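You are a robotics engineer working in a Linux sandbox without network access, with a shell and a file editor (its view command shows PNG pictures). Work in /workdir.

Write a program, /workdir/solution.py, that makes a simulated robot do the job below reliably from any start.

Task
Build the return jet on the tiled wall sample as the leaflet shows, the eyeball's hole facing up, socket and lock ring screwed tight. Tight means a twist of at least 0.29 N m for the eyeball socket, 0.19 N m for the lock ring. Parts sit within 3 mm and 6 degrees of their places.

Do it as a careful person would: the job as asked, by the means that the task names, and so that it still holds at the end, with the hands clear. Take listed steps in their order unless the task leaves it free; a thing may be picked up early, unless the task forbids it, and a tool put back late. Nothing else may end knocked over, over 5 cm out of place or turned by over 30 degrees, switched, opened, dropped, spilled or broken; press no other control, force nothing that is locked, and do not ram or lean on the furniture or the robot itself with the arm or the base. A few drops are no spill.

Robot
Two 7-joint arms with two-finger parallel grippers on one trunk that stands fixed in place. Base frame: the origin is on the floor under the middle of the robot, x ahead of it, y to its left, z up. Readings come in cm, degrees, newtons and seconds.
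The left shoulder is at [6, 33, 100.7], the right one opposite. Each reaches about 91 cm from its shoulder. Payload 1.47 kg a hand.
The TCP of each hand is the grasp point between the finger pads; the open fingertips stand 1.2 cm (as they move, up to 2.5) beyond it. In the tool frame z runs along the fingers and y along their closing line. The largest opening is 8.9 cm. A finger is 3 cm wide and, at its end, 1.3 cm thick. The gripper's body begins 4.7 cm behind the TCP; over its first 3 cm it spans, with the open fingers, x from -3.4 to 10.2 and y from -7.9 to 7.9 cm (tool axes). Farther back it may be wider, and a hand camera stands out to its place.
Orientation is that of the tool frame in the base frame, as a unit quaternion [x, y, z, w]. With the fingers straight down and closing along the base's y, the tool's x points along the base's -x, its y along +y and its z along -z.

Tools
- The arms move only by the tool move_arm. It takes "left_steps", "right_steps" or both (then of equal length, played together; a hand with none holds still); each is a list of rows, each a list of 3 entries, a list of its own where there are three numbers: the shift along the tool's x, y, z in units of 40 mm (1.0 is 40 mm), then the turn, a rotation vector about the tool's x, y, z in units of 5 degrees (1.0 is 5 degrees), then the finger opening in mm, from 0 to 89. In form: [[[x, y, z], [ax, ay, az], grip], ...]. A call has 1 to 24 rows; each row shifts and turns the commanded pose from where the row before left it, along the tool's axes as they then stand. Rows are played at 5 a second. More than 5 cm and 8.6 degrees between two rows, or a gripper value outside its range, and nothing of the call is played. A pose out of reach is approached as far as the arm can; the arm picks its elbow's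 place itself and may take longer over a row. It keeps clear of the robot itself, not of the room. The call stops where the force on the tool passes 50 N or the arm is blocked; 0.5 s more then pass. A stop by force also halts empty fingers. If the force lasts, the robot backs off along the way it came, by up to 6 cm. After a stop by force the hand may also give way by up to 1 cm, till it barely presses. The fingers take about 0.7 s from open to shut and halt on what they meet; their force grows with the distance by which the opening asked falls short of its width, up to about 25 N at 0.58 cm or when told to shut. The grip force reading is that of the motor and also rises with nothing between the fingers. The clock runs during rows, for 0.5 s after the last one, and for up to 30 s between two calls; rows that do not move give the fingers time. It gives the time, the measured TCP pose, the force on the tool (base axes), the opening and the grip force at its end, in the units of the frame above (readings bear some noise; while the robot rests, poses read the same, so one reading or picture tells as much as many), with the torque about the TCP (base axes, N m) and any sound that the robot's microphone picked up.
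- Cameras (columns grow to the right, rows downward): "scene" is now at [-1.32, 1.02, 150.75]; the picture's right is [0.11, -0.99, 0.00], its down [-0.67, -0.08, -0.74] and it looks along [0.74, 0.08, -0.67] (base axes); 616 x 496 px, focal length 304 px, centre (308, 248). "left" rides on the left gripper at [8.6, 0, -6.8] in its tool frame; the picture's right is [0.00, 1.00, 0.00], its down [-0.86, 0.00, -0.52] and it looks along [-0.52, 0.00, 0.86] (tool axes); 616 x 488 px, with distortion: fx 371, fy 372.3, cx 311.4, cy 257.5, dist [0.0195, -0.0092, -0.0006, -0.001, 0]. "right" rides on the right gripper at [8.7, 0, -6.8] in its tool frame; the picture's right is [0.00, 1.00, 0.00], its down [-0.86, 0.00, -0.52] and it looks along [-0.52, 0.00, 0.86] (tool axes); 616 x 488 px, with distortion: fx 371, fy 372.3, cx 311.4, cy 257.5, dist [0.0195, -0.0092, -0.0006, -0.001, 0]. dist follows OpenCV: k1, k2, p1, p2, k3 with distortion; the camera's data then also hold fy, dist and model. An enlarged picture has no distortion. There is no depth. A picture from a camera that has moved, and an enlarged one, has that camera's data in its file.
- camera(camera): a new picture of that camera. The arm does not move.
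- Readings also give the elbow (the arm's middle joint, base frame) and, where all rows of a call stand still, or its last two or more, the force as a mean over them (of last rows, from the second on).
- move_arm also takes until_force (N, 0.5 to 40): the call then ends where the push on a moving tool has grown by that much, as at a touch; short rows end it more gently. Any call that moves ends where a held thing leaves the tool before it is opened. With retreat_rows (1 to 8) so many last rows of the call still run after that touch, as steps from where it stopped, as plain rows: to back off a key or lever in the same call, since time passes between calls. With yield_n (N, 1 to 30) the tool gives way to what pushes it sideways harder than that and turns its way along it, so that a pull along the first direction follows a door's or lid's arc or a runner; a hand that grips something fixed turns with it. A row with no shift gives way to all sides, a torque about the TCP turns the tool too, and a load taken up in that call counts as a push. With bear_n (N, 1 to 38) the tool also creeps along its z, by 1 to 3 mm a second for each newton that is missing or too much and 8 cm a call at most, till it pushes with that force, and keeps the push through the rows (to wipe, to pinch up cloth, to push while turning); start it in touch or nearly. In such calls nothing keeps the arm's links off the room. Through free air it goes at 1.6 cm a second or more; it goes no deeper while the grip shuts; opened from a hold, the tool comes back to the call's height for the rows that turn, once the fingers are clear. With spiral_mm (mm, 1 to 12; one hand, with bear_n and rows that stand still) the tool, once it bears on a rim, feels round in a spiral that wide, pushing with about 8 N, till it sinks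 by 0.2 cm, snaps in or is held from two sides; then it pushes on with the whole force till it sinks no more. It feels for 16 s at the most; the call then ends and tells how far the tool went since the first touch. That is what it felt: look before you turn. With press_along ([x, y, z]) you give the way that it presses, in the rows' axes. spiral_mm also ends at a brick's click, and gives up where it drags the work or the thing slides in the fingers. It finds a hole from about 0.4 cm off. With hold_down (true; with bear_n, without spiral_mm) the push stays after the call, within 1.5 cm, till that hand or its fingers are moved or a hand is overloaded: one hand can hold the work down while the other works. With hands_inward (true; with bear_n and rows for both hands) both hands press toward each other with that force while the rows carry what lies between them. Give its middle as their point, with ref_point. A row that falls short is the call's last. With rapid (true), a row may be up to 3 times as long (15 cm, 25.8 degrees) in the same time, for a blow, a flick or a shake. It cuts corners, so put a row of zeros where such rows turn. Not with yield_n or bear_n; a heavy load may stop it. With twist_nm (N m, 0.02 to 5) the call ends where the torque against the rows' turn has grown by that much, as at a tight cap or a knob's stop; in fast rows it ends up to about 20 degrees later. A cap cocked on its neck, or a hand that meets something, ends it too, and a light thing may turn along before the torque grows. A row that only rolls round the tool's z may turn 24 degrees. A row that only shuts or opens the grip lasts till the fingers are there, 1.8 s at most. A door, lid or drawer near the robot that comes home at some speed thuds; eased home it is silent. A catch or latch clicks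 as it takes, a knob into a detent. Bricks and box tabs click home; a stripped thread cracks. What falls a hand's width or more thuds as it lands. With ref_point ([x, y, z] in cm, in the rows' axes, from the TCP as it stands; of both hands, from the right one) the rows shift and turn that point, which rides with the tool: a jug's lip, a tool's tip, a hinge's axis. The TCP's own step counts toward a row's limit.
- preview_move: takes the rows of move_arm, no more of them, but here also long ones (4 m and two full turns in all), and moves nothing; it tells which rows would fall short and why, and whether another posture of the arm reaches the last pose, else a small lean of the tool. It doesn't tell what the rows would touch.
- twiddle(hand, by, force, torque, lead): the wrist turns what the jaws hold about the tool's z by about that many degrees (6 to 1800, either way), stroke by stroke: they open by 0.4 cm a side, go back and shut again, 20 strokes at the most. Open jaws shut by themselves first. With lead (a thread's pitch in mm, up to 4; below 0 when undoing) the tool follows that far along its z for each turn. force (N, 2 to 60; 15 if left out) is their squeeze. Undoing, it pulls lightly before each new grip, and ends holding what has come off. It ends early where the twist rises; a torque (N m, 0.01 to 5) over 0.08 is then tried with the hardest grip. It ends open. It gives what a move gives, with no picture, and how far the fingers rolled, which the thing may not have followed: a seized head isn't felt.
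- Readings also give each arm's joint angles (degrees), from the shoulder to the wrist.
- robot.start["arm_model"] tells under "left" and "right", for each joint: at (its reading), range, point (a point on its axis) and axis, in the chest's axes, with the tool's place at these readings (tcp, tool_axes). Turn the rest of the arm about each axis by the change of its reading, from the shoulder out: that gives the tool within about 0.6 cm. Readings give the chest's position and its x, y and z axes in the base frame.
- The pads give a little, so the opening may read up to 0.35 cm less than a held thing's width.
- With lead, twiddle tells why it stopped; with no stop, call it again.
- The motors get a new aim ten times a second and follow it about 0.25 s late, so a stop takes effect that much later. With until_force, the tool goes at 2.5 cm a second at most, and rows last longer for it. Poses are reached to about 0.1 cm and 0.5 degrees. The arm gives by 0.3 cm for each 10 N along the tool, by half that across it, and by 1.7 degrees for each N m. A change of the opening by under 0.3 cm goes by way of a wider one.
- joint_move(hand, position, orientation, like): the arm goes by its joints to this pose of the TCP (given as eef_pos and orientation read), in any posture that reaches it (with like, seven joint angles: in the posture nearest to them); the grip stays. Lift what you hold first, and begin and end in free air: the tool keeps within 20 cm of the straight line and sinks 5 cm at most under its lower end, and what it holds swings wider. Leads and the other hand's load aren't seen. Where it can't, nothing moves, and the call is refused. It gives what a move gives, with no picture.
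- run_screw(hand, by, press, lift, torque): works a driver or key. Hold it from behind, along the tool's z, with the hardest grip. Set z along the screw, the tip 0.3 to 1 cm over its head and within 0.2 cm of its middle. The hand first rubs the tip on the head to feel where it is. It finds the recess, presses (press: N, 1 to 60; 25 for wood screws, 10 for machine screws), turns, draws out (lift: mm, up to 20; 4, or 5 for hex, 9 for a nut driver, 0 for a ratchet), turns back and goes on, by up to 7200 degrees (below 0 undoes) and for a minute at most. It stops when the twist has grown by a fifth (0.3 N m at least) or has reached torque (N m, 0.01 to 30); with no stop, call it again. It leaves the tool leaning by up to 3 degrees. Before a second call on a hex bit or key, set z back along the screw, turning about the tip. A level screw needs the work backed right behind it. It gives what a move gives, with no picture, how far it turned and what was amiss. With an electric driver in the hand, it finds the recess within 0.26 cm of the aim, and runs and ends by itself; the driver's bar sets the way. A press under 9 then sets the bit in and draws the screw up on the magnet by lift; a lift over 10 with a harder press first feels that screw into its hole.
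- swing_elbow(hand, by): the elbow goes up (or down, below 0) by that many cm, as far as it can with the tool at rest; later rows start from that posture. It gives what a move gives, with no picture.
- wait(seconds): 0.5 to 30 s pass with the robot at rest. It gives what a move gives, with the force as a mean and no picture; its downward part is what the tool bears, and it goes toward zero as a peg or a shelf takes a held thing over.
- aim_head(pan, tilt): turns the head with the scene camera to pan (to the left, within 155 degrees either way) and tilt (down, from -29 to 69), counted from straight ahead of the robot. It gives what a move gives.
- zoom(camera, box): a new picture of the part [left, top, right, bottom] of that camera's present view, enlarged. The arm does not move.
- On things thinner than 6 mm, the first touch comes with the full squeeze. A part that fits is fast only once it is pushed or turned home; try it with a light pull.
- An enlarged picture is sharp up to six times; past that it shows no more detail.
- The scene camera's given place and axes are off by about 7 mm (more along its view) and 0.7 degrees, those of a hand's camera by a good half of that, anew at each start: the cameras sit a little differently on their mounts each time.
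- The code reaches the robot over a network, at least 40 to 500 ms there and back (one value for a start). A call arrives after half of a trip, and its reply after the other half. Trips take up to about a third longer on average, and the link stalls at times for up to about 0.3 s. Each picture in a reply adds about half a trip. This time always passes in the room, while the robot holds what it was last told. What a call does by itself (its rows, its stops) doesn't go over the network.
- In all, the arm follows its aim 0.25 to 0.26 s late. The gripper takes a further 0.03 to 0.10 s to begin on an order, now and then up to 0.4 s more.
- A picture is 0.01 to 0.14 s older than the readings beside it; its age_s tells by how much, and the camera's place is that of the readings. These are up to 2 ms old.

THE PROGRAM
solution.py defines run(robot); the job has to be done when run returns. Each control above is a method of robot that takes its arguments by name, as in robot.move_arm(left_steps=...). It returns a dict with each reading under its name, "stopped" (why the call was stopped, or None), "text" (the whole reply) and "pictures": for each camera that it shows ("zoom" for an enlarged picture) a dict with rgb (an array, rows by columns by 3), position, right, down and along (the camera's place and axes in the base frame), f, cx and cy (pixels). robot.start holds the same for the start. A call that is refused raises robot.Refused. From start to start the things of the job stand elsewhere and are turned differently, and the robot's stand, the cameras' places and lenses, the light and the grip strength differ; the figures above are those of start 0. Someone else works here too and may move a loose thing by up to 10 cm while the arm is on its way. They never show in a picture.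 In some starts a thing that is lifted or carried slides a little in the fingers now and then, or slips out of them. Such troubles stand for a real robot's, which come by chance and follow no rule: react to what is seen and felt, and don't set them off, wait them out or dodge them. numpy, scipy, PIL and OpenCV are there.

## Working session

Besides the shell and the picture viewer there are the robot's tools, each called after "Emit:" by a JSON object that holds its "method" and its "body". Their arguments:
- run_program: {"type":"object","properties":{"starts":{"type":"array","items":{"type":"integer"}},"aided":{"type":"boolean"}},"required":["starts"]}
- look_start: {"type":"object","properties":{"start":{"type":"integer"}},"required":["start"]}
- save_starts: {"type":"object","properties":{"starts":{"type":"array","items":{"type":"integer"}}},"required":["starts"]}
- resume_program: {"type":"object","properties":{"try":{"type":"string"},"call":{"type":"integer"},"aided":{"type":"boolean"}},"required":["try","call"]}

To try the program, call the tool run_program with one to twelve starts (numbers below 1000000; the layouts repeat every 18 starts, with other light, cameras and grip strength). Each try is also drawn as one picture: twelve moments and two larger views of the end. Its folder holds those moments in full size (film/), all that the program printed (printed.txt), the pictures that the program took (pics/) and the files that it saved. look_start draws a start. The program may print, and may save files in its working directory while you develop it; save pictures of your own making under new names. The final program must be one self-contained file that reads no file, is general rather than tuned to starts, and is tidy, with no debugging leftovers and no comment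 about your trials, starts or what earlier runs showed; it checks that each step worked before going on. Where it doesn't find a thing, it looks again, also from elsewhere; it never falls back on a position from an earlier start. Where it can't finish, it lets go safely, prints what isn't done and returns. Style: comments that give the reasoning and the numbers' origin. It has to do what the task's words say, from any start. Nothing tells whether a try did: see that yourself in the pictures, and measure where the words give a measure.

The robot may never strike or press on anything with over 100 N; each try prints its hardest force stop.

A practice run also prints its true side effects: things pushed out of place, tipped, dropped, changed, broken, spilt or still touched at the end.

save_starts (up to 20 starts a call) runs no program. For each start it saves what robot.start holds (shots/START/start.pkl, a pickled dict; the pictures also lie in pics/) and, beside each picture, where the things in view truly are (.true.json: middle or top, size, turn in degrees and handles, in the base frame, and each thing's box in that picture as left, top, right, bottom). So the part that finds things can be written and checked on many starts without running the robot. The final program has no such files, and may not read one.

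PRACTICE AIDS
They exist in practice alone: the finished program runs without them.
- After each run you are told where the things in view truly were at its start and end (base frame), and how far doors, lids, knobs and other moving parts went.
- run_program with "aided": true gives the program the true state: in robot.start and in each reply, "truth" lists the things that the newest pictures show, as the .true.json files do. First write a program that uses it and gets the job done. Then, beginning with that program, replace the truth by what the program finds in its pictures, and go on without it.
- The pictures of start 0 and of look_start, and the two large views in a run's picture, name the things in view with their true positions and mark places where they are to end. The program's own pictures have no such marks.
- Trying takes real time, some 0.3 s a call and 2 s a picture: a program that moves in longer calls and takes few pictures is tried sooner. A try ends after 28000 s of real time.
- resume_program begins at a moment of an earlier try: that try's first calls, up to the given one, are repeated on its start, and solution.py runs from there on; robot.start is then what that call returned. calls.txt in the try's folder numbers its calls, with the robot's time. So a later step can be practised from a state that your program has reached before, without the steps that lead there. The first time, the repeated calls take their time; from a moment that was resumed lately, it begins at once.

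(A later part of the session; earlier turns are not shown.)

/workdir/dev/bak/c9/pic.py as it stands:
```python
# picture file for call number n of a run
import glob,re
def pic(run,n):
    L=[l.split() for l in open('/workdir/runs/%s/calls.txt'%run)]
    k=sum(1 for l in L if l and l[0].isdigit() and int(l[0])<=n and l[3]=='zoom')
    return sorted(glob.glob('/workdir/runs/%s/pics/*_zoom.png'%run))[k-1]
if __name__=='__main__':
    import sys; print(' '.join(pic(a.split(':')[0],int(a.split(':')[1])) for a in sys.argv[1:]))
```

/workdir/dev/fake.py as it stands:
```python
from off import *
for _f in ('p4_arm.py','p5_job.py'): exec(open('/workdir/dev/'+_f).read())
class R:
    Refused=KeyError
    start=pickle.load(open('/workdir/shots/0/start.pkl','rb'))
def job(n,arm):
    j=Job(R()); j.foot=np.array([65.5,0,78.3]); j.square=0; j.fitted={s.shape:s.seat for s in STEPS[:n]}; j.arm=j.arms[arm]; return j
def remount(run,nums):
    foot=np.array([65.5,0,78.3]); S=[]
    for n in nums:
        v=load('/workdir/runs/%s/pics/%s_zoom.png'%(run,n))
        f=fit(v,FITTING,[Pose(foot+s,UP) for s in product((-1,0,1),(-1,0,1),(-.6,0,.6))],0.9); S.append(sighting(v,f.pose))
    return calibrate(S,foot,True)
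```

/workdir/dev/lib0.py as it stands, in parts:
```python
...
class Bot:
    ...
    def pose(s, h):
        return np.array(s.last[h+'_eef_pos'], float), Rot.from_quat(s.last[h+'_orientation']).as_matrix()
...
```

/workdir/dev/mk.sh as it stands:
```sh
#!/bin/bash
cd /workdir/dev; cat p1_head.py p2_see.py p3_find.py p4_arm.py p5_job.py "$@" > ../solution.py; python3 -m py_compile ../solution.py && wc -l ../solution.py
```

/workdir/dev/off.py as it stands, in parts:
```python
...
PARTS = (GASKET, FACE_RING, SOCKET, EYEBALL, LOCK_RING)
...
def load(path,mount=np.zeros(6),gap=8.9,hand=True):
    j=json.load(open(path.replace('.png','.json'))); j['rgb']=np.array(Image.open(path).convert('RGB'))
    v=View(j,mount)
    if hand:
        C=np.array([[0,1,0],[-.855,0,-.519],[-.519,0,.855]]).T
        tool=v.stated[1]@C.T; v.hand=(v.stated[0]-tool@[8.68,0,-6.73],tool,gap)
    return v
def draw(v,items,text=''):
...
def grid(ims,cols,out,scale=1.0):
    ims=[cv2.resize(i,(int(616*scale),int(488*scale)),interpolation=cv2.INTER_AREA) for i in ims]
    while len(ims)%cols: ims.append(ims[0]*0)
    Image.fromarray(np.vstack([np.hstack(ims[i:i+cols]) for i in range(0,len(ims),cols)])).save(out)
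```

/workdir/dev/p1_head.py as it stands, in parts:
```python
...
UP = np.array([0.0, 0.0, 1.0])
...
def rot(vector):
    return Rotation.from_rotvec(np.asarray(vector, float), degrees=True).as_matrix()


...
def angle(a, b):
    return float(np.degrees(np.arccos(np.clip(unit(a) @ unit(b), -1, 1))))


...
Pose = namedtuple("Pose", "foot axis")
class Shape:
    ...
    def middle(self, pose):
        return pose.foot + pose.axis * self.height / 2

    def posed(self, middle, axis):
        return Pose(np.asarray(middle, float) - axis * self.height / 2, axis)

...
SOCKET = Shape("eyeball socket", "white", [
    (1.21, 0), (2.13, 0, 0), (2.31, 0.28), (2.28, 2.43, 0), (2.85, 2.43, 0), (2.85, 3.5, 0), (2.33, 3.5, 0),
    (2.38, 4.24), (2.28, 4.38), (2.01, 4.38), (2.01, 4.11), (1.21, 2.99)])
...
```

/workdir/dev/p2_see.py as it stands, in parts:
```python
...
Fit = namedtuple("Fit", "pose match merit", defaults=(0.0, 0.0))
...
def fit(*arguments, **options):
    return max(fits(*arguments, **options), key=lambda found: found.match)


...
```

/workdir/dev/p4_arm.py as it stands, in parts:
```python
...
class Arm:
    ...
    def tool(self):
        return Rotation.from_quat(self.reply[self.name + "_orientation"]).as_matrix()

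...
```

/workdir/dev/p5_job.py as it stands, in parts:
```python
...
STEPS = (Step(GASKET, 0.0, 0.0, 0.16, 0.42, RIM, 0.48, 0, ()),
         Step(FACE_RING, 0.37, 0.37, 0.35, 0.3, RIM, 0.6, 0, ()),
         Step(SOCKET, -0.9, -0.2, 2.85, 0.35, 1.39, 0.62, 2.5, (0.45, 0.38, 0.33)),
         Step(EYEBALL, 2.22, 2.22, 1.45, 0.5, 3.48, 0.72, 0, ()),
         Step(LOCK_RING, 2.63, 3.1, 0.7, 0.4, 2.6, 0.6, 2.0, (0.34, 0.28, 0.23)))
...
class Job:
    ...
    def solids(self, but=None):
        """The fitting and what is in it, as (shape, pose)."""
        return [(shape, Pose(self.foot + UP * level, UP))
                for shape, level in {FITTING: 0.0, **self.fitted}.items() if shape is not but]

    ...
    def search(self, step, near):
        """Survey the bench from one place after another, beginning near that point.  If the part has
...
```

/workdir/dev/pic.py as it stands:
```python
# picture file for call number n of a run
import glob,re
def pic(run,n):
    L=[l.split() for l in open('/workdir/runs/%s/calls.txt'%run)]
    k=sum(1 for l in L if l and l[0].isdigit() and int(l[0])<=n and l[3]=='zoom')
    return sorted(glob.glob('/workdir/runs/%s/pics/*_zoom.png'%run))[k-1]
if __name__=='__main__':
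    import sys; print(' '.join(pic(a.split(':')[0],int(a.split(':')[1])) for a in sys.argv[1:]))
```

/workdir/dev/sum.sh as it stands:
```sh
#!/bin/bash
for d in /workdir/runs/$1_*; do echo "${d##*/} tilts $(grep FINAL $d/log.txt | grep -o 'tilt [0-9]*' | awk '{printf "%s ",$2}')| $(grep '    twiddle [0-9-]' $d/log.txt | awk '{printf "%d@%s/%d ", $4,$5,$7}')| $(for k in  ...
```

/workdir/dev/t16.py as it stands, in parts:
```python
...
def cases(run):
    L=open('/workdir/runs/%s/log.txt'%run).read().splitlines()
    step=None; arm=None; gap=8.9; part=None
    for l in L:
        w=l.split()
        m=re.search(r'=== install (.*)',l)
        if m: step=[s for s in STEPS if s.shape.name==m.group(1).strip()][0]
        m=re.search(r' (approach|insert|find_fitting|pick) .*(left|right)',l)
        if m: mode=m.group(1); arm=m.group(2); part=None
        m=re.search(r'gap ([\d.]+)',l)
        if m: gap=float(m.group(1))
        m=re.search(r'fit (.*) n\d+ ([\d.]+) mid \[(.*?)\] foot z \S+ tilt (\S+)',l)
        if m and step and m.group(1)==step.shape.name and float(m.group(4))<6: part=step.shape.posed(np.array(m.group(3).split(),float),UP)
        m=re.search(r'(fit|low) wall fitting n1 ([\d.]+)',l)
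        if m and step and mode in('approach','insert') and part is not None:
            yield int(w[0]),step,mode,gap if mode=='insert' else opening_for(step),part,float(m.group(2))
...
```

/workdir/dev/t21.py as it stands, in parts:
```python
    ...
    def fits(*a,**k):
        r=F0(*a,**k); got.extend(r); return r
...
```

Emit:
{"method": "run_program", "body": {"starts": [109,120,121,122,123,124,125,126,127,128,129,130], "aided": true}}

```text
start 109: the program ran to its end; ended at 645 s after 297 calls; force stops 0; side effects: none; picture: runs/065_start109/film.png
truly, at the start (base frame, cm): rubber gasket middle [62.1, 22.7, 75.9], turned -83.0 degrees; face ring middle [81.8, 17.8, 74.5], turned -95.0 degrees; jet eyeball middle [66.4, -16.9, 75.4], turned -62.0 degrees; eyeball socket middle [58.3, -20.9, 76.2], turned -89.0 degrees; lock ring middle [77.2, -24.7, 75.1], turned -90.0 degrees; scaled impeller middle [57.0, 82.0, 77.5], turned -90.0 degrees; tiled wall sample middle [65.5, 0.0, 76.5], turned -90.0 degrees; scrap tray middle [70.5, 78.0, 75.7], turned -90.0 degrees
truly, at the end (base frame, cm): rubber gasket middle [65.5, 0.0, 78.5], turned -101.0 degrees; face ring middle [65.5, -0.1, 79.2], turned -113.0 degrees; jet eyeball middle [65.5, 0.0, 81.9], turned -45.0 degrees; eyeball socket middle [65.5, 0.0, 79.6], turned -114.0 degrees; lock ring middle [65.5, 0.0, 82.0], turned -86.0 degrees; gasket rest middle [62.1, 22.7, 74.8], turned -83.0 degrees
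The rubber gasket is in place.
The face ring is in place.
The face ring is in place.
The face ring is in place.
The eyeball socket is in place and holds 0.45 N m.
The jet eyeball is in place.
The lock ring is in place and holds 0.34 N m.
The eyeball's hole faces up, 1.6 degrees off.

start 120: the program ran to its end; ended at 559 s after 270 calls; force stops 0; side effects: none; picture: runs/065_start120/film.png
truly, at the start (base frame, cm): rubber gasket middle [60.3, 21.0, 75.9], turned -84.0 degrees; face ring middle [83.9, 23.1, 74.5], turned -100.0 degrees; jet eyeball middle [67.9, -17.3, 75.4], turned -56.0 degrees; eyeball socket middle [59.9, -21.2, 76.2], turned -78.0 degrees; lock ring middle [75.4, -23.6, 75.1], turned -80.0 degrees; gasket rest middle [60.3, 21.0, 74.8], turned -84.0 degrees; tiled wall sample middle [65.5, 0.0, 76.5], turned -90.0 degrees
truly, at the end (base frame, cm): rubber gasket middle [65.5, 0.0, 78.5], turned -101.0 degrees; face ring middle [65.4, 0.1, 79.2], turned -126.0 degrees; jet eyeball middle [65.4, 0.0, 81.9], turned -46.0 degrees; eyeball socket middle [65.4, 0.0, 79.6], turned 81.0 degrees; lock ring middle [65.4, 0.0, 82.0], turned 120.0 degrees; gasket rest middle [60.3, 21.0, 74.8], turned -84.0 degrees
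The rubber gasket is in place.
Looking again: a move stopped in row 2 (left hand): the held thing left the tool.
The face ring is in place.
The eyeball socket is in place and holds 0.45 N m.
The jet eyeball is in place.
The lock ring is in place and holds 0.34 N m.
The eyeball's hole faces up, 1.6 degrees off.

start 121: the program ran to its end; ended at 631 s after 246 calls; force stops 0; side effects: none; picture: runs/065_start121/film.png
truly, at the start (base frame, cm): rubber gasket middle [63.4, 20.0, 75.9], turned -94.0 degrees; face ring middle [75.8, 26.5, 74.5], turned -102.0 degrees; jet eyeball middle [70.1, -25.7, 75.4], turned -100.0 degrees; eyeball socket middle [54.0, -18.4, 76.2], turned -108.0 degrees; lock ring middle [80.2, -20.6, 75.1], turned -88.0 degrees; scaled impeller middle [57.0, 82.0, 77.5], turned -90.0 degrees; scrap tray middle [70.5, 78.0, 75.7], turned -90.0 degrees; tiled wall sample middle [65.5, 0.0, 76.5], turned -90.0 degrees
truly, at the end (base frame, cm): rubber gasket middle [65.4, 0.0, 78.5], turned -109.0 degrees; face ring middle [65.5, 0.0, 79.2], turned -126.0 degrees; jet eyeball middle [65.5, 0.0, 81.9], turned -74.0 degrees; eyeball socket middle [65.5, 0.0, 79.6], turned 41.0 degrees; lock ring middle [65.5, 0.0, 82.0], turned -87.0 degrees; gasket rest middle [63.4, 20.0, 74.8], turned -94.0 degrees
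The rubber gasket is in place.
The face ring is in place.
The eyeball socket is in place and holds 0.45 N m.
The jet eyeball is in place.
The lock ring is in place and holds 0.34 N m.
The eyeball's hole faces up, 0.5 degrees off.

start 122: the program ran to its end; ended at 725 s after 315 calls; force stops 0; side effects: none; picture: runs/065_start122/film.png
truly, at the start (base frame, cm): rubber gasket middle [59.5, 19.7, 75.9], turned -118.0 degrees; face ring middle [77.9, 17.3, 74.5], turned -99.0 degrees; jet eyeball middle [63.5, -17.4, 75.4], turned -72.0 degrees; eyeball socket middle [54.1, -17.5, 76.2], turned -87.0 degrees; lock ring middle [71.2, -27.4, 75.1], turned -100.0 degrees; gasket rest middle [59.5, 19.7, 74.8], turned -118.0 degrees; tiled wall sample middle [65.5, 0.0, 76.5], turned -90.0 degrees
truly, at the end (base frame, cm): rubber gasket middle [65.4, 0.0, 78.5], turned -133.0 degrees; face ring middle [65.4, 0.0, 79.2], turned -115.0 degrees; jet eyeball middle [65.4, 0.0, 81.9], turned -52.0 degrees; eyeball socket middle [65.4, 0.0, 79.6], turned -98.0 degrees; lock ring middle [65.4, 0.0, 82.0], turned -104.0 degrees; gasket rest middle [59.5, 19.7, 74.8], turned -118.0 degrees
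The rubber gasket is in place.
The face ring is in place.
Looking again: a move stopped in row 8 (right hand): the held thing left the tool.
The face ring is in place.
Looking again: a move stopped in row 2 (right hand): the held thing left the tool.
The eyeball socket is in place and holds 0.45 N m.
The jet eyeball is in place.
The lock ring is in place and holds 0.34 N m.
The eyeball's hole faces up, 2.1 degrees off.

start 123: the program ran to its end; ended at 568 s after 242 calls; force stops 0; side effects: none; picture: runs/065_start123/film.png
truly, at the start (base frame, cm): rubber gasket middle [57.5, 19.3, 75.9], turned -92.0 degrees; face ring middle [76.8, 20.8, 74.5], turned -84.0 degrees; jet eyeball middle [67.0, -15.5, 75.4], turned -114.0 degrees; eyeball socket middle [56.8, -18.4, 76.2], turned -96.0 degrees; lock ring middle [73.6, -24.2, 75.1], turned -97.0 degrees; gasket rest middle [57.5, 19.3, 74.8], turned -92.0 degrees; tiled wall sample middle [65.5, 0.0, 76.5], turned -90.0 degrees
truly, at the end (base frame, cm): rubber gasket middle [65.5, -0.1, 78.5], turned -102.0 degrees; face ring middle [65.6, 0.0, 79.2], turned -102.0 degrees; jet eyeball middle [65.5, 0.0, 81.9], turned -105.0 degrees; eyeball socket middle [65.5, 0.0, 79.6], turned 52.0 degrees; lock ring middle [65.5, 0.0, 82.0], turned 175.0 degrees; gasket rest middle [57.5, 19.4, 74.8], turned -92.0 degrees
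The rubber gasket is in place.
The face ring is in place.
The eyeball socket is in place and holds 0.45 N m.
The jet eyeball is in place.
The lock ring is in place and holds 0.34 N m.
The eyeball's hole faces up, 0.4 degrees off.

start 124: the program ran to its end; ended at 558 s after 255 calls; force stops 0; side effects: none; picture: runs/065_start124/film.png
truly, at the start (base frame, cm): rubber gasket middle [60.6, 21.2, 75.9], turned -100.0 degrees; face ring middle [75.6, 27.7, 74.5], turned -85.0 degrees; jet eyeball middle [68.6, -17.7, 75.4], turned -114.0 degrees; eyeball socket middle [57.9, -17.6, 76.2], turned -100.0 degrees; lock ring middle [73.6, -25.8, 75.1], turned -83.0 degrees; gasket rest middle [60.6, 21.2, 74.8], turned -100.0 degrees
truly, at the end (base frame, cm): rubber gasket middle [65.4, -0.1, 78.5], turned -116.0 degrees; face ring middle [65.6, 0.0, 79.2], turned -109.0 degrees; jet eyeball middle [65.5, 0.0, 81.9], turned -83.0 degrees; eyeball socket middle [65.5, 0.0, 79.6], turned 46.0 degrees; lock ring middle [65.5, 0.0, 82.0], turned 180.0 degrees; gasket rest middle [60.6, 21.3, 74.8], turned -100.0 degrees
The rubber gasket is in place.
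The face ring is in place.
The eyeball socket is in place and holds 0.45 N m.
Looking again: the jet eyeball is not where it was.
The jet eyeball is in place.
The lock ring is in place and holds 0.34 N m.
The eyeball's hole faces up, 0.5 degrees off.

start 125: the program ran to its end; ended at 632 s after 245 calls; force stops 0; side effects: none; picture: runs/065_start125/film.png
truly, at the start (base frame, cm): rubber gasket middle [61.4, 23.4, 75.9], turned -95.0 degrees; face ring middle [74.7, 21.4, 74.5], turned -110.0 degrees; jet eyeball middle [67.3, -17.4, 75.4], turned -107.0 degrees; eyeball socket middle [53.7, -21.9, 76.2], turned -96.0 degrees; lock ring middle [71.4, -28.2, 75.1], turned -106.0 degrees; gasket rest middle [61.4, 23.4, 74.8], turned -95.0 degrees; tiled wall sample middle [65.5, 0.0, 76.5], turned -90.0 degrees
truly, at the end (base frame, cm): rubber gasket middle [65.6, 0.0, 78.5], turned -114.0 degrees; face ring middle [65.5, 0.0, 79.2], turned -129.0 degrees; jet eyeball middle [65.5, 0.0, 81.9], turned -94.0 degrees; eyeball socket middle [65.5, 0.0, 79.6], turned 56.0 degrees; lock ring middle [65.5, 0.0, 82.0], turned -110.0 degrees; gasket rest middle [61.4, 23.4, 74.8], turned -95.0 degrees
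The rubber gasket is in place.
The face ring is in place.
The eyeball socket is in place and holds 0.45 N m.
The jet eyeball is in place.
The lock ring is in place and holds 0.34 N m.
The eyeball's hole faces up, 0.4 degrees off.

start 126: the program ran to its end; ended at 515 s after 224 calls; force stops 0; side effects: none; picture: runs/065_start126/film.png
truly, at the start (base frame, cm): rubber gasket middle [61.4, 23.7, 75.9], turned -72.0 degrees; face ring middle [82.7, 23.5, 74.5], turned -96.0 degrees; jet eyeball middle [66.1, -15.9, 75.4], turned -114.0 degrees; eyeball socket middle [62.7, -24.5, 76.2], turned -103.0 degrees; lock ring middle [74.3, -15.3, 75.1], turned -94.0 degrees; gasket rest middle [61.4, 23.7, 74.8], turned -72.0 degrees; tiled wall sample middle [65.5, 0.0, 76.5], turned -90.0 degrees
truly, at the end (base frame, cm): rubber gasket middle [65.5, -0.1, 78.5], turned -91.0 degrees; face ring middle [65.4, 0.0, 79.2], turned -118.0 degrees; jet eyeball middle [65.5, 0.0, 81.9], turned -106.0 degrees; eyeball socket middle [65.5, 0.0, 79.6], turned 50.0 degrees; lock ring middle [65.5, 0.0, 82.0], turned 167.0 degrees; gasket rest middle [61.4, 23.7, 74.8], turned -72.0 degrees
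The rubber gasket is in place.
The face ring is in place.
The eyeball socket is in place and holds 0.45 N m.
The jet eyeball is in place.
The lock ring is in place and holds 0.34 N m.
The eyeball's hole faces up, 2.4 degrees off.

start 127: the program ran to its end; ended at 578 s after 264 calls; force stops 0; side effects: none; picture: runs/065_start127/film.png
truly, at the start (base frame, cm): rubber gasket middle [62.1, 22.7, 75.9], turned -83.0 degrees; face ring middle [81.8, 17.8, 74.5], turned -95.0 degrees; jet eyeball middle [66.4, -16.9, 75.4], turned -62.0 degrees; eyeball socket middle [58.3, -20.9, 76.2], turned -89.0 degrees; lock ring middle [77.2, -24.7, 75.1], turned -90.0 degrees; gasket rest middle [62.1, 22.7, 74.8], turned -83.0 degrees; tiled wall sample middle [65.5, 0.0, 76.5], turned -90.0 degrees
truly, at the end (base frame, cm): rubber gasket middle [65.5, -0.1, 78.5], turned -101.0 degrees; face ring middle [65.5, 0.0, 79.2], turned -117.0 degrees; jet eyeball middle [65.5, 0.0, 81.9], turned -49.0 degrees; eyeball socket middle [65.5, 0.0, 79.6], turned 63.0 degrees; lock ring middle [65.5, 0.0, 82.0], turned -85.0 degrees; gasket rest middle [62.1, 22.7, 74.8], turned -83.0 degrees
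The rubber gasket is in place.
Looking again: the face ring is not where it was.
The face ring is in place.
The eyeball socket is in place and holds 0.45 N m.
The jet eyeball is in place.
The lock ring is in place and holds 0.34 N m.
The eyeball's hole faces up, 0.5 degrees off.

start 128: the program ran to its end; ended at 612 s after 265 calls; force stops 0; side effects: none; picture: runs/065_start128/film.png
truly, at the start (base frame, cm): rubber gasket middle [58.7, 25.7, 75.9], turned -96.0 degrees; face ring middle [73.8, 25.9, 74.5], turned -121.0 degrees; jet eyeball middle [70.1, -22.0, 75.4], turned -99.0 degrees; eyeball socket middle [61.9, -23.1, 76.2], turned -113.0 degrees; lock ring middle [81.6, -22.0, 75.1], turned -84.0 degrees; gasket rest middle [58.7, 25.7, 74.8], turned -96.0 degrees; tiled wall sample middle [65.5, 0.0, 76.5], turned -90.0 degrees
truly, at the end (base frame, cm): rubber gasket middle [65.4, 0.0, 78.5], turned -118.0 degrees; face ring middle [65.5, 0.0, 79.2], turned -147.0 degrees; jet eyeball middle [65.5, 0.0, 82.0], turned -83.0 degrees; eyeball socket middle [65.5, 0.0, 79.6], turned 41.0 degrees; lock ring middle [65.5, 0.0, 82.0], turned -84.0 degrees; gasket rest middle [58.7, 25.7, 74.8], turned -96.0 degrees
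The rubber gasket is in place.
The face ring is in place.
Looking again: a move stopped in row 2 (right hand): the held thing left the tool.
The eyeball socket is in place and holds 0.45 N m.
The jet eyeball is in place.
The lock ring is in place and holds 0.34 N m.
The eyeball's hole faces up, 2.6 degrees off.

start 129: the program ran to its end; ended at 568 s after 226 calls; force stops 0; side effects: none; picture: runs/065_start129/film.png
truly, at the start (base frame, cm): rubber gasket middle [63.0, 27.0, 75.9], turned -94.0 degrees; face ring middle [80.1, 22.4, 74.5], turned -71.0 degrees; jet eyeball middle [69.1, -16.7, 75.4], turned -60.0 degrees; eyeball socket middle [56.5, -20.4, 76.2], turned -113.0 degrees; lock ring middle [68.4, -27.9, 75.1], turned -69.0 degrees; gasket rest middle [63.0, 27.0, 74.8], turned -94.0 degrees; tiled wall sample middle [65.5, 0.0, 76.5], turned -90.0 degrees
truly, at the end (base frame, cm): rubber gasket middle [65.6, 0.1, 78.5], turned -117.0 degrees; face ring middle [65.5, 0.0, 79.2], turned -91.0 degrees; jet eyeball middle [65.5, 0.0, 81.9], turned -56.0 degrees; eyeball socket middle [65.5, 0.0, 79.6], turned 39.0 degrees; lock ring middle [65.5, 0.0, 82.0], turned -83.0 degrees; gasket rest middle [63.1, 27.1, 74.8], turned -94.0 degrees
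The rubber gasket is in place.
The face ring is in place.
The eyeball socket is in place and holds 0.45 N m.
The jet eyeball is in place.
The lock ring is in place and holds 0.34 N m.
The eyeball's hole faces up, 0.7 degrees off.

start 130: the program ran to its end; ended at 711 s after 293 calls; force stops 0; side effects: none; picture: runs/065_start130/film.png
truly, at the start (base frame, cm): rubber gasket middle [62.6, 25.8, 75.9], turned -92.0 degrees; face ring middle [75.6, 23.6, 74.5], turned -96.0 degrees; jet eyeball middle [72.7, -18.3, 75.4], turned -77.0 degrees; eyeball socket middle [60.4, -18.3, 76.2], turned -127.0 degrees; lock ring middle [89.8, -14.6, 75.1], turned -92.0 degrees; tiled wall sample middle [65.5, 0.0, 76.5], turned -90.0 degrees; scaled impeller middle [57.0, 82.0, 77.5], turned -90.0 degrees
truly, at the end (base frame, cm): rubber gasket middle [65.6, 0.1, 78.5], turned -111.0 degrees; face ring middle [65.4, 0.0, 79.2], turned -113.0 degrees; jet eyeball middle [65.5, 0.0, 81.9], turned -71.0 degrees; eyeball socket middle [65.5, 0.0, 79.6], turned 20.0 degrees; lock ring middle [65.5, 0.0, 82.0], turned -108.0 degrees; gasket rest middle [62.6, 25.8, 74.8], turned -92.0 degrees
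The rubber gasket is in place.
Looking again: the face ring is not where it was.
The face ring is in place.
The eyeball socket is in place and holds 0.45 N m.
The jet eyeball is in place.
The lock ring is in place and holds 0.34 N m.
The eyeball's hole faces up, 0.2 degrees off.
```

```bash
cd /workdir/dev; ./mk.sh; ./sum.sh 065 | cut -c1-150; awk '/=== install eyeball socket/{p=1} /=== install jet eyeball/{p=0} p' ../runs/065_start109/log.txt | grep -v "wall fitting\|elbow" | cut -c1-135 | tr -s ' ' | head -75
```

```text
1492 ../solution.py
065_start109 tilts 0 0 0 2 0 | 1012@0.1/774 238@0.1/0 50@0.45/1 50@0.45/1 831@0.1/542 289@0.1/0 50@0.34/2 50@0.34/1 | 3 0 1 0 
065_start120 tilts 0 0 0 2 0 | 920@0.1/774 200@0.1/1 50@0.45/1 50@0.45/1 785@0.1/541 244@0.1/0 50@0.34/2 50@0.34/1 | 0 0 1 0 
065_start121 tilts 0 0 0 0 0 | 953@0.1/774 200@0.1/0 50@0.45/1 50@0.45/1 824@0.1/541 283@0.1/0 50@0.34/2 50@0.34/2 | 1 0 1 1 
065_start122 tilts 0 0 0 2 0 | 923@0.1/674 249@0.1/109 200@0.1/1 50@0.45/1 50@0.45/0 721@0.1/542 200@0.1/0 50@0.34/2 50@0.34/2 | 2 0 1 0 
065_start123 tilts 0 0 0 0 0 | 932@0.1/774 200@0.1/1 50@0.45/1 50@0.45/0 807@0.1/541 266@0.1/0 50@0.34/1 50@0.34/1 | 0 0 1 1 
065_start124 tilts 0 0 0 0 0 | 997@0.1/774 223@0.1/0 50@0.45/1 50@0.45/1 831@0.1/541 290@0.1/0 50@0.34/1 50@0.34/0 | 0 0 1 1 
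065_start125 tilts 0 0 0 0 0 | 996@0.1/774 222@0.1/0 50@0.45/0 50@0.45/1 878@0.1/541 337@0.1/0 50@0.34/2 50@0.34/2 | 0 0 1 1 
065_start126 tilts 0 0 0 2 0 | 887@0.1/773 200@0.1/0 50@0.45/1 50@0.45/1 739@0.1/541 200@0.1/0 50@0.34/1 50@0.34/1 | 0 0 1 0 
065_start127 tilts 0 0 0 0 0 | 980@0.1/776 204@0.1/1 50@0.45/11 50@0.45/1 50@0.45/1 844@0.1/541 303@0.1/0 50@0.34/1 50@0.34/1 | 1 0 1 1 
065_start128 tilts 0 0 0 2 0 | 1030@0.1/774 256@0.1/0 50@0.45/1 50@0.45/1 852@0.1/541 311@0.1/0 50@0.34/1 50@0.34/1 | 1 0 1 0 
065_start129 tilts 0 0 0 1 0 | 938@0.1/780 200@0.1/2 50@0.45/1 50@0.45/1 709@0.1/541 200@0.1/0 50@0.34/1 50@0.34/1 | 0 0 1 1 
065_start130 tilts 0 0 0 0 0 | 991@0.1/774 217@0.1/0 50@0.45/1 50@0.45/1 888@0.1/541 347@0.1/0 50@0.34/11 50@0.34/1 50@0.34/0 | 1 0 1 1 
 104 165.7 === install eyeball socket
 104 165.7 approach eyeball socket left [25. 51. 7. 62. -6. 68. 2.]
 107 172.3 grip [ 58.26 -20.94 78.68] roll -0 lean 0.0 room 3.30
 110 177.7 fit eyeball socket n1 0.93 mid [ 58.28 -20.88 76.27] foot z 74.08 tilt 0.3 TRUE [58.3, -20.9, 76.2] z[74.0, 78.4] ti
 110 177.7 low eyeball socket n1 0.38
 110 177.7 pick eyeball socket right 
 110 177.7 grip [ 58.22 -20.89 78.67] roll -0 lean 0.0 room 3.25
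 114 185.6 reached [ 0.12 -0.07 0.02]
 117 190.2 fit eyeball socket n1 0.93 mid [ 58.26 -20.91 82.23] foot z 80.04 tilt 0.3 TRUE [58.3, -20.9, 82.2] z[80.0, 84.4] ti
 117 190.2 held [-0.02 -0.02 4.65] skew 0.7 gap 5.59
 117 190.2 insert eyeball socket right 
 122 200.6 fit eyeball socket n1 0.53 mid [64.82 -0.08 82.57] foot z 80.38 tilt 0.6 TRUE [65.5, -0.1, 82.0] z[79.8, 84.2] tilt 0
 122 200.6 fit eyeball socket n22 0.62 mid [65.2 -0.11 82.29] foot z 80.12 tilt 7.9 TRUE [65.5, -0.1, 82.0] z[79.8, 84.2] tilt 
 122 200.6 held [-0. 0.08 5.59] skew 7.5 gap 4.67
 122 200.6 set_down eyeball socket right 
 125 204.5 fit eyeball socket n1 0.64 mid [58.94 -6.82 83.47] foot z 81.30 tilt 8.1 TRUE [59.2, -6.8, 83.2] z[81.0, 85.5] tilt 1
 125 204.5 fit eyeball socket n22 0.91 mid [59.19 -6.83 83.27] foot z 81.08 tilt 0.7 TRUE [59.2, -6.8, 83.2] z[81.0, 85.5] tilt 
 125 204.5 held [-0.04 0.03 5.78] skew 0.7 gap 4.67
 127 209.9 stop move_arm stopped in row 12 (right hand): the force on the tool changed by as much as was asked; the commanded pose
 127 209.9 letgo [-6.72 -6.69 0.07]
 128 211.1 === install face ring
 128 211.1 approach face ring right [ -3. 36. 36. 96. -25. 56. -134.]
 128 211.1 grip [65.49 -0.01 80.15] roll -150 lean 0.0 room -0.07
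 132 215.5 fit face ring n1 0.80 mid [65.51 -0.06 79.26] foot z 78.75 tilt 0.3 TRUE [65.5, 0.0, 79.2] z[78.7, 79.8] tilt 0
 132 215.5 fit face ring n1 0.82 mid [65.51 -0.06 79.02] foot z 79.53 tilt 179.4 TRUE [65.5, 0.0, 79.2] z[78.7, 79.8] tilt 0
 132 215.5 approach eyeball socket right [ 10. 54. 33. 63. -28. 70. -137.]
 132 215.5 grip [58.82 -6.78 82.67] roll -60 lean 0.0 room 1.64
 136 223.2 fit eyeball socket n1 0.91 mid [58.77 -6.69 80.25] foot z 78.06 tilt 0.3 TRUE [58.8, -6.7, 80.2] z[78.0, 82.4] tilt 0
 136 223.2 low eyeball socket n1 0.40
 136 223.2 pick eyeball socket right 
 136 223.2 grip [58.77 -6.73 82.67] roll -60 lean 0.0 room 1.60
 141 232.0 reached [-0.01 0.08 -0.02]
 144 235.2 fit eyeball socket n1 0.95 mid [58.77 -6.7 82.72] foot z 80.53 tilt 0.4 TRUE [58.8, -6.7, 82.7] z[80.5, 84.9] tilt 0
 144 235.2 held [ 0.04 -0.07 4.65] skew 0.3 gap 5.60
 144 235.2 insert eyeball socket right 
 147 241.2 low eyeball socket n1 0.43
 147 241.2 fit eyeball socket n22 0.59 mid [65.72 0.09 82.72] foot z 80.53 tilt 1.5 TRUE [66.0, 0.1, 82.2] z[80.0, 84.5] tilt 0
 147 241.2 held [-0.35 0.04 5.31] skew 1.2 gap 4.68
 151 245.6 fit eyeball socket n1 0.55 mid [65.6 -0.23 80.95] foot z 78.77 tilt 2.7 TRUE [65.8, -0.1, 80.7] z[78.4, 82.9] tilt 1
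 151 245.6 fit eyeball socket n22 0.59 mid [65.61 -0.08 80.81] foot z 78.64 tilt 8.0 TRUE [65.8, -0.1, 80.7] z[78.4, 82.9] tilt 
 151 245.6 held [-0.78 -0.03 5.62] skew 9.3 gap 4.68
 152 248.1 set_down eyeball socket right 
 154 250.1 fit eyeball socket n1 0.65 mid [58.57 -6.8 83.44] foot z 81.26 tilt 7.1 TRUE [58.9, -6.8, 83.2] z[80.9, 85.4] tilt 1
 154 250.1 fit eyeball socket n22 0.90 mid [58.83 -6.82 83.23] foot z 81.04 tilt 1.3 TRUE [58.9, -6.8, 83.2] z[80.9, 85.4] tilt 
 154 250.1 held [-0.5 0.03 5.8 ] skew 0.2 gap 4.68
 156 255.6 stop move_arm stopped in row 13 (right hand): the force on the tool changed by as much as was asked; the commanded pose
 156 255.6 letgo [-6.49 -6.71 -0.27]
 157 256.8 === install face ring
 157 256.8 approach face ring right [ -3. 35. 36. 97. -24. 55. -134.]
 157 256.8 grip [65.49 -0.02 80.15] roll -150 lean 0.0 room -0.07
 161 261.0 fit face ring n1 0.81 mid [65.63 -0.08 79.27] foot z 78.76 tilt 0.4 TRUE [65.6, -0.1, 79.2] z[78.7, 79.8] tilt 0
 161 261.0 fit face ring n1 0.74 mid [65.63 -0.08 79.03] foot z 79.54 tilt 179.5 TRUE [65.6, -0.1, 79.2] z[78.7, 79.8] tilt 0
 161 261.0 approach eyeball socket right [ 11. 54. 32. 63. -28. 70. -138.]
 161 261.0 grip [58.82 -6.78 82.67] roll -60 lean 0.0 room 1.65
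 165 267.3 fit eyeball socket n1 0.91 mid [58.99 -6.75 80.25] foot z 78.06 tilt 0.3 TRUE [59.0, -6.8, 80.2] z[78.0, 82.4] tilt 0
 165 267.3 low eyeball socket n1 0.33
 165 267.3 pick eyeball socket right 
 165 267.3 grip [58.99 -6.8 82.67] roll -60 lean 0.0 room 1.63
 171 276.7 reached [-0.08 -0.02 -0.01]
 174 279.9 fit eyeball socket n1 0.91 mid [58.92 -6.75 82.65] foot z 80.46 tilt 0.4 TRUE [59.0, -6.8, 82.6] z[80.4, 84.8] tilt 0
 174 279.9 held [ 0.05 -0.01 4.64] skew 0.1 gap 5.58
 174 279.9 insert eyeball socket right 
 178 286.2 fit eyeball socket n1 0.92 mid [65.36 -0.03 83.35] foot z 81.16 tilt 0.2 TRUE [65.4, 0.0, 83.3] z[81.1, 85.5] tilt 0
 178 286.2 held [0.04 0.03 4.59] skew 0.4 gap 5.58
 184 291.8 fit eyeball socket n1 0.87 mid [65.53 0. 81.03] foot z 78.84 tilt 0.7 TRUE [65.5, 0.0, 81.0] z[78.8, 83.3] tilt 1
 184 291.8 held [-0.02 0. 4.65] skew 0.4 gap 5.58
 185 294.1 stop move_arm stopped in row 6 (right hand): the force on the tool changed by as much as was asked; the commanded pose 
 187 303.0 start_thread [ 0.08 0.04 -0.4 ] [-1.0, 0.5, 3.4]
 187 303.0 letgo [ 0.05 0.03 -0.4 ]
 188 304.5 approach eyeball socket right [ 41. 53. -20. 65. 18. 65. 142.]
 188 304.5 grip [65.47 -0.01 82.77] roll 20 lean 0.3 room 1.21
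 192 311.0 fit eyeball socket n1 0.84 mid [65.53 -0.01 80.16] foot z 77.97 tilt 0.2 TRUE [65.5, 0.0, 80.1] z[77.9, 82.3] tilt 0
 192 311.0 low eyeball socket n1 0.34
 192 311.0 screw eyeball socket right 
 196 319.9 reached [ 0.02 -0. 0.05]
```

```bash
cd /workdir/dev; grep " mount" ../runs/065_start109/log.txt; cat > t109b.py <<'E'
from fake import *
from pic import pic
run='065_start109'
m=np.array([float(x) for x in open('/workdir/runs/%s/log.txt'%run).read().split(' mount [')[1].split(']')[0].split()])
j=job(2,0); ims=[]
for n,held in ((122,[-0.02,-0.02,4.65]),(147,[0.04,-0.07,4.65])):
    v=load(pic(run,n),m,gap=4.67); _,tool,_=v.hand; tcp=v.stated[0]-tool@[8.38,-0.01,-6.2]; v.hand=(tcp,tool,4.67)
    last=Pose(tcp+tool@held,-tool[:,2])
    for outs,turns in (((0,0.6),range(-45,46,9)),((-0.6,0,0.6,1.2),range(-45,46,9)),((-0.6,0.6,1.2),range(-45,46,9))):
        t=time.time()
        G=[SOCKET.posed(SOCKET.middle(last)+tool[:,2]*o,rot(tool[:,1]*by)@last.axis) for by in turns for o in outs]
        f=fit(v,SOCKET,G,1.5,j.solids())
        print(n,outs,'%.2f'%f.match,SOCKET.middle(f.pose),'tilt %.1f'%angle(f.pose.axis,UP),'%.1fs'%(time.time()-t))
        ims.append(draw(v,[(SOCKET,f.pose,j.solids())],'%d %s'%(n,outs)))
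grid(ims,3,'/tmp/m2.png',0.8)
E
python3 t109b.py
```

```text
  20   37.3     mount [-0.08  0.05 -1.63  0.27  0.03  0.14] foot [65.46 -0.   78.32] square 90
  46   85.1     mount [-0.18 -0.66 -0.5  -0.29 -0.14  0.18] foot [65.53 -0.07 78.31] square 90
122 (0, 0.6) 0.62 [65.196 -0.109 82.29 ] tilt 7.9 0.5s
122 (-0.6, 0, 0.6, 1.2) 0.89 [65.453 -0.109 82.079] tilt 0.4 2.7s
122 (-0.6, 0.6, 1.2) 0.89 [65.453 -0.109 82.079] tilt 0.4 2.5s
147 (0, 0.6) 0.58 [65.72   0.082 82.719] tilt 1.5 0.5s
147 (-0.6, 0, 0.6, 1.2) 0.89 [65.955  0.081 82.307] tilt 0.2 2.5s
147 (-0.6, 0.6, 1.2) 0.89 [65.955  0.081 82.307] tilt 0.2 2.4s
```

```bash
cd /workdir/dev; cat > theld.py <<'E'
from fake import *
from pic import pic
import re,os
N={p.name:p for p in PARTS}
part=int(sys.argv[1]); k=0
for f in sorted(glob.glob('/workdir/runs/0*/log.txt')):
    run=f.split('/')[3]
    if int(run[:3])<45: continue
    L=open(f).read().split('\n'); mounts=[]; arm=0; lastheld=None
    for i,l in enumerate(L):
        if ' mount [' in l: mounts.append(np.array(l.split('[')[1].split(']')[0].split(),float))
        if re.search(r' (pick|insert|set_down) .* (left|right)',l): arm=int(' left' in l)
        if ' n22 ' in l and len(mounts)==2:
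            k+=1
            if k%2!=part: continue
            name=re.search(r'(fit|low) (.*) n22',l).group(2); sh=N[name]; st=STEPS[PARTS.index(sh)]; n=int(l.split()[0])
            m1=re.search(r'n1 ([\d.]+) mid \[([^\]]*)\]',L[i-1]); m2=re.search(r'n22 ([\d.]+) mid \[([^\]]*)\] foot z [\d.]+ tilt ([\d.]+)',l); tr=re.search(r'TRUE \[([^\]]*)\].*tilt (\d+)',l)
            if not(m2 and tr) or float(m2.group(3))>20: continue
            g=re.search(r'gap ([\d.]+)',L[i+1]); gap=float(g.group(1)) if g else 2*sh.radius
            try: v=load(pic(run,n),mounts[arm],gap=gap)
            except Exception as e: continue
            tool=v.hand[1]; true=np.array(tr.group(1).split(','),float); old=np.array(m2.group(2).split(),float)
            mid=np.array(m1.group(2).split(),float) if m1 else old
            j=job(PARTS.index(sh),arm)
            G=[sh.posed(mid+tool[:,2]*o,rot(tool[:,1]*by)@UP) for by in range(-45,46,9) for o in (-0.6,0,0.6,1.2)]
            r=fit(v,sh,G,1.5,j.solids())
            print(run,n,name,'old %s err %.2f tilt %s | new %.2f err %.2f tilt %.1f | true tilt %s'%(m2.group(1),np.linalg.norm(old-true),m2.group(3),r.match,np.linalg.norm(sh.middle(r.pose)-true),angle(r.pose.axis,UP),tr.group(2)),flush=True)
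E
(OMP_NUM_THREADS=1 timeout 560 python3 theld.py 0 > /tmp/c0b.txt 2>&1 &  OMP_NUM_THREADS=1 timeout 560 python3 theld.py 1 > /tmp/c1b.txt 2>&1; wait); cat /tmp/c0b.txt /tmp/c1b.txt | wc -l;  cat /tmp/c0b.txt /tmp/c1b.txt | sort -k3,4 | cut -c1-120 | head -60
```

```text
40
057_start94 144 eyeball socket old 0.90 err 0.06 tilt 0.6 | new 0.91 err 0.05 tilt 0.6 | true tilt 0
059_start2005 234 eyeball socket old 0.90 err 0.04 tilt 0.2 | new 0.92 err 0.04 tilt 0.2 | true tilt 1
059_start2006 200 eyeball socket old 0.89 err 0.06 tilt 0.9 | new 0.90 err 0.06 tilt 0.9 | true tilt 1
059_start2007 202 eyeball socket old 0.93 err 0.09 tilt 0.1 | new 0.93 err 0.09 tilt 0.1 | true tilt 0
065_start109 122 eyeball socket old 0.62 err 0.42 tilt 7.9 | new 0.88 err 0.09 tilt 0.4 | true tilt 0
065_start109 125 eyeball socket old 0.91 err 0.08 tilt 0.7 | new 0.90 err 0.08 tilt 0.7 | true tilt 1
065_start109 147 eyeball socket old 0.59 err 0.59 tilt 1.5 | new 0.89 err 0.12 tilt 0.2 | true tilt 0
065_start109 151 eyeball socket old 0.59 err 0.22 tilt 8.0 | new 0.82 err 0.05 tilt 1.0 | true tilt 1
065_start109 154 eyeball socket old 0.90 err 0.08 tilt 1.3 | new 0.90 err 0.08 tilt 1.3 | true tilt 1
065_start122 211 eyeball socket old 0.55 err 0.78 tilt 0.5 | new 0.89 err 0.10 tilt 0.1 | true tilt 0
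065_start122 215 eyeball socket old 0.91 err 0.11 tilt 0.5 | new 0.92 err 0.10 tilt 0.5 | true tilt 0
049_start72 87 face ring old 0.92 err 0.13 tilt 1.4 | new 0.92 err 0.12 tilt 1.3 | true tilt 1
051_start67 122 face ring old 0.86 err 0.13 tilt 2.2 | new 0.86 err 0.13 tilt 2.2 | true tilt 2
064_start2084 99 face ring old 0.84 err 0.11 tilt 1.4 | new 0.85 err 0.12 tilt 1.4 | true tilt 2
058_start2003 184 jet eyeball old 0.94 err 0.05 tilt 5.8 | new 0.94 err 0.06 tilt 5.8 | true tilt 6
059_start2004 222 jet eyeball old 0.86 err 0.05 tilt 0.8 | new 0.86 err 0.06 tilt 0.8 | true tilt 0
064_start2083 171 jet eyeball old 0.82 err 0.14 tilt 0.5 | new 0.83 err 0.13 tilt 0.5 | true tilt 0
065_start129 161 jet eyeball old 0.86 err 0.04 tilt 0.6 | new 0.91 err 0.19 tilt 0.5 | true tilt 0
045_start67 302 lock ring old 0.68 err 0.08 tilt 0.2 | new 0.70 err 0.09 tilt 0.2 | true tilt 0
049_start75 196 lock ring old 0.72 err 0.11 tilt 0.2 | new 0.71 err 0.12 tilt 0.2 | true tilt 0
049_start78 199 lock ring old 0.74 err 0.06 tilt 0.3 | new 0.73 err 0.06 tilt 0.3 | true tilt 0
049_start78 205 lock ring old 0.70 err 0.08 tilt 0.3 | new 0.70 err 1.78 tilt 33.7 | true tilt 0
051_start67 304 lock ring old 0.71 err 0.08 tilt 0.6 | new 0.71 err 0.08 tilt 0.6 | true tilt 1
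057_start94 271 lock ring old 0.78 err 0.12 tilt 0.4 | new 0.80 err 0.13 tilt 0.4 | true tilt 0
057_start94 275 lock ring old 0.75 err 0.05 tilt 0.4 | new 0.76 err 0.05 tilt 0.4 | true tilt 0
058_start1041 203 lock ring old 0.73 err 0.06 tilt 0.2 | new 0.73 err 0.06 tilt 0.2 | true tilt 0
059_start2004 243 lock ring old 0.74 err 0.06 tilt 0.2 | new 0.75 err 0.07 tilt 0.2 | true tilt 0
059_start2006 288 lock ring old 0.73 err 0.09 tilt 0.6 | new 0.80 err 1.58 tilt 29.6 | true tilt 0
059_start2010 307 lock ring old 0.72 err 0.04 tilt 0.6 | new 0.71 err 0.04 tilt 0.6 | true tilt 1
065_start109 257 lock ring old 0.74 err 0.12 tilt 0.7 | new 0.73 err 0.12 tilt 0.7 | true tilt 0
065_start109 262 lock ring old 0.70 err 0.09 tilt 0.9 | new 0.73 err 0.09 tilt 0.9 | true tilt 1
065_start125 213 lock ring old 0.74 err 0.16 tilt 0.4 | new 0.76 err 1.66 tilt 33.4 | true tilt 0
065_start126 193 lock ring old 0.74 err 0.15 tilt 0.2 | new 0.74 err 2.07 tilt 29.4 | true tilt 0
065_start129 193 lock ring old 0.71 err 0.09 tilt 0.3 | new 0.73 err 2.01 tilt 33.1 | true tilt 0
045_start67 70 rubber gasket old 0.59 err 0.18 tilt 2.2 | new 0.60 err 0.18 tilt 2.2 | true tilt 2
049_start73 64 rubber gasket old 0.64 err 0.14 tilt 0.5 | new 0.63 err 0.14 tilt 0.6 | true tilt 0
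051_start67 70 rubber gasket old 0.59 err 0.19 tilt 0.4 | new 0.59 err 0.20 tilt 0.4 | true tilt 0
059_start2011 88 rubber gasket old 0.60 err 0.04 tilt 0.3 | new 0.60 err 0.04 tilt 0.3 | true tilt 0
064_start2084 65 rubber gasket old 0.58 err 0.11 tilt 0.7 | new 0.59 err 0.12 tilt 0.6 | true tilt 0
065_start130 78 rubber gasket old 0.61 err 0.12 tilt 0.3 | new 0.61 err 0.12 tilt 0.2 | true tilt 1
```

```bash
cd /workdir/dev; cat > theld2.py <<'E'
from fake import *
from pic import pic
import re,os
N={p.name:p for p in PARTS}
part=int(sys.argv[1]); rng=np.random.default_rng(5); C=[]
for f in sorted(glob.glob('/workdir/runs/0*/log.txt')):
    run=f.split('/')[3]
    if int(run[:3])<49: continue
    L=open(f).read().split('\n'); mounts=[]; arm=0
    for i,l in enumerate(L):
        if ' mount [' in l: mounts.append(np.array(l.split('[')[1].split(']')[0].split(),float))
        if re.search(r' (pick|insert|set_down) .* (left|right)',l): arm=int(' left' in l)
        if ' held [' in l and len(mounts)==2 and ' fit ' in L[i-1]:
            m=re.search(r'fit (.*) n\d+ ([\d.]+) mid \[([^\]]*)\] foot z [\d.]+ tilt ([\d.]+) TRUE \[([^\]]*)\].*tilt (\d+)',L[i-1])
            if not m or float(m.group(4))>3 or int(m.group(6))>3: continue
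            C.append((run,int(l.split()[0]),N[m.group(1)],mounts[arm],arm,np.array(m.group(3).split(),float),float(l.split('gap')[1]),' n22 ' in L[i-1]))
def G(sh,last,tool,outs,turns): return [sh.posed(sh.middle(last)+tool[:,2]*o,rot(tool[:,1]*by)@last.axis) for o,by in product(outs,turns)]
def old(v,st,last,tool,S):
    f=fit(v,st.shape,[last],1.0,S)
    if f.match<st.match+.15: f=max(f,fit(v,st.shape,G(st.shape,last,tool,(0,.6),range(-45,46,9)),1.5,S),key=lambda f:f.match)
    return f
def new(v,st,last,tool,S):
    best=Fit(None)
    for outs,turns,gain in (([0],[0],0),([-0.6,0.6,1.2],[0],0),([-0.6,0,0.6,1.2],(-14,-7,7,14),0),([0,0.6],range(-45,46,9),0.1)):
        if best.match<st.match+.15:
            f=fit(v,st.shape,G(st.shape,last,tool,outs,turns),1.0,S)
            if f.match>best.match+gain: best=f
    return best
R=[]
for sh in PARTS:
    c=[x for x in C if x[2] is sh]; c=[x for x in c if x[-1]][:14]+[c[i] for i in rng.permutation(len(c))[:16]]; st=STEPS[PARTS.index(sh)]
    for run,n,_,m,arm,mid,gap,_ in c[part::2]:
        v=load(pic(run,n),m,gap=gap); tool=v.hand[1]; S=job(PARTS.index(sh),arm).solids()
        for out,by in ((0,0),(0.6,0),(-0.6,0),(1.2,0),(0.4,10),(0,-22)):
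            last=sh.posed(mid-tool[:,2]*out+rng.normal(size=3)*.05,rot(tool[:,1]*by)@UP)
            for fn in (old,new):
                r=fn(v,st,last,tool,S); ok=np.linalg.norm(sh.middle(r.pose)-mid)<0.25 and angle(r.pose.axis,UP)<4
                R.append((sh.name,(out,by),fn.__name__,'ok' if ok else 'none' if r.match<st.match-.1 else 'WRONG'))
pickle.dump(R,open('/tmp/R%d.pkl'%part,'wb'))
E
(OMP_NUM_THREADS=1 timeout 570 python3 theld2.py 0 &  OMP_NUM_THREADS=1 timeout 570 python3 theld2.py 1; wait); cat > /tmp/rep.py <<'E'
import pickle,collections
R=pickle.load(open('/tmp/R0.pkl','rb'))+pickle.load(open('/tmp/R1.pkl','rb')); C=collections.Counter(R)
for sh in dict.fromkeys(r[0] for r in R):
    for fn in dict.fromkeys(r[2] for r in R):
        print('%-15s %s'%(sh,fn),'  '.join('%s %d/%d/%d'%(p,*[C[sh,p,fn,k] for k in ('ok','none','WRONG')]) for p in dict.fromkeys(r[1] for r in R)))
E
python3 /tmp/rep.py
```

```text
rubber gasket   old (0, 0) 21/0/0  (0.6, 0) 21/0/0  (-0.6, 0) 21/0/0  (1.2, 0) 20/0/1  (0.4, 10) 21/0/0  (0, -22) 21/0/0
rubber gasket   new (0, 0) 21/0/0  (0.6, 0) 21/0/0  (-0.6, 0) 21/0/0  (1.2, 0) 21/0/0  (0.4, 10) 21/0/0  (0, -22) 21/0/0
face ring       old (0, 0) 19/0/0  (0.6, 0) 19/0/0  (-0.6, 0) 13/6/0  (1.2, 0) 16/2/1  (0.4, 10) 19/0/0  (0, -22) 17/2/0
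face ring       new (0, 0) 19/0/0  (0.6, 0) 19/0/0  (-0.6, 0) 19/0/0  (1.2, 0) 19/0/0  (0.4, 10) 19/0/0  (0, -22) 17/2/0
eyeball socket  old (0, 0) 23/0/2  (0.6, 0) 24/0/1  (-0.6, 0) 20/0/5  (1.2, 0) 13/2/10  (0.4, 10) 23/0/2  (0, -22) 19/0/6
eyeball socket  new (0, 0) 23/0/2  (0.6, 0) 23/0/2  (-0.6, 0) 23/0/2  (1.2, 0) 23/0/2  (0.4, 10) 23/0/2  (0, -22) 16/0/9
jet eyeball     old (0, 0) 19/0/0  (0.6, 0) 19/0/0  (-0.6, 0) 19/0/0  (1.2, 0) 13/3/3  (0.4, 10) 19/0/0  (0, -22) 19/0/0
jet eyeball     new (0, 0) 19/0/0  (0.6, 0) 19/0/0  (-0.6, 0) 19/0/0  (1.2, 0) 19/0/0  (0.4, 10) 19/0/0  (0, -22) 19/0/0
lock ring       old (0, 0) 29/0/1  (0.6, 0) 30/0/0  (-0.6, 0) 30/0/0  (1.2, 0) 26/0/4  (0.4, 10) 30/0/0  (0, -22) 29/0/1
lock ring       new (0, 0) 30/0/0  (0.6, 0) 30/0/0  (-0.6, 0) 30/0/0  (1.2, 0) 30/0/0  (0.4, 10) 30/0/0  (0, -22) 29/0/1
```

```bash
cd /workdir/dev; python3 - <<'E'
s=open('theld2.py').read()
s=s.replace("R=[]\n","""def pen(v,st,last,tool,S):
    best=fit(v,st.shape,[last],1.0,S)
    for turns in ([0],[-14,-7,7,14],[-40,-30,-21,21,30,40]):
        if best.match<st.match+.15:
            best=max(best,*fits(v,st.shape,G(st.shape,last,tool,(-.6,0,.6,1.2),turns),1.0,S),key=lambda f:f.match-angle(f.pose.axis,last.axis)/300)
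    return best
R=[]
""").replace("for fn in (old,new):","for fn in (pen,):").replace("(0,-22))","(0,-22),(0.6,32))")
open('theld2.py','w').write(s)
E
(OMP_NUM_THREADS=1 timeout 570 python3 theld2.py 0 &  OMP_NUM_THREADS=1 timeout 570 python3 theld2.py 1; wait); python3 /tmp/rep.py
```

```text
rubber gasket   pen (0, 0) 21/0/0  (0.6, 0) 21/0/0  (-0.6, 0) 21/0/0  (1.2, 0) 21/0/0  (0.4, 10) 21/0/0  (0, -22) 21/0/0  (0.6, 32) 20/0/1
face ring       pen (0, 0) 19/0/0  (0.6, 0) 19/0/0  (-0.6, 0) 19/0/0  (1.2, 0) 19/0/0  (0.4, 10) 19/0/0  (0, -22) 19/0/0  (0.6, 32) 19/0/0
eyeball socket  pen (0, 0) 23/0/2  (0.6, 0) 23/0/2  (-0.6, 0) 23/0/2  (1.2, 0) 24/0/1  (0.4, 10) 22/0/3  (0, -22) 23/0/2  (0.6, 32) 22/0/3
jet eyeball     pen (0, 0) 19/0/0  (0.6, 0) 19/0/0  (-0.6, 0) 19/0/0  (1.2, 0) 19/0/0  (0.4, 10) 19/0/0  (0, -22) 19/0/0  (0.6, 32) 19/0/0
lock ring       pen (0, 0) 30/0/0  (0.6, 0) 30/0/0  (-0.6, 0) 30/0/0  (1.2, 0) 30/0/0  (0.4, 10) 30/0/0  (0, -22) 30/0/0  (0.6, 32) 26/0/4
```

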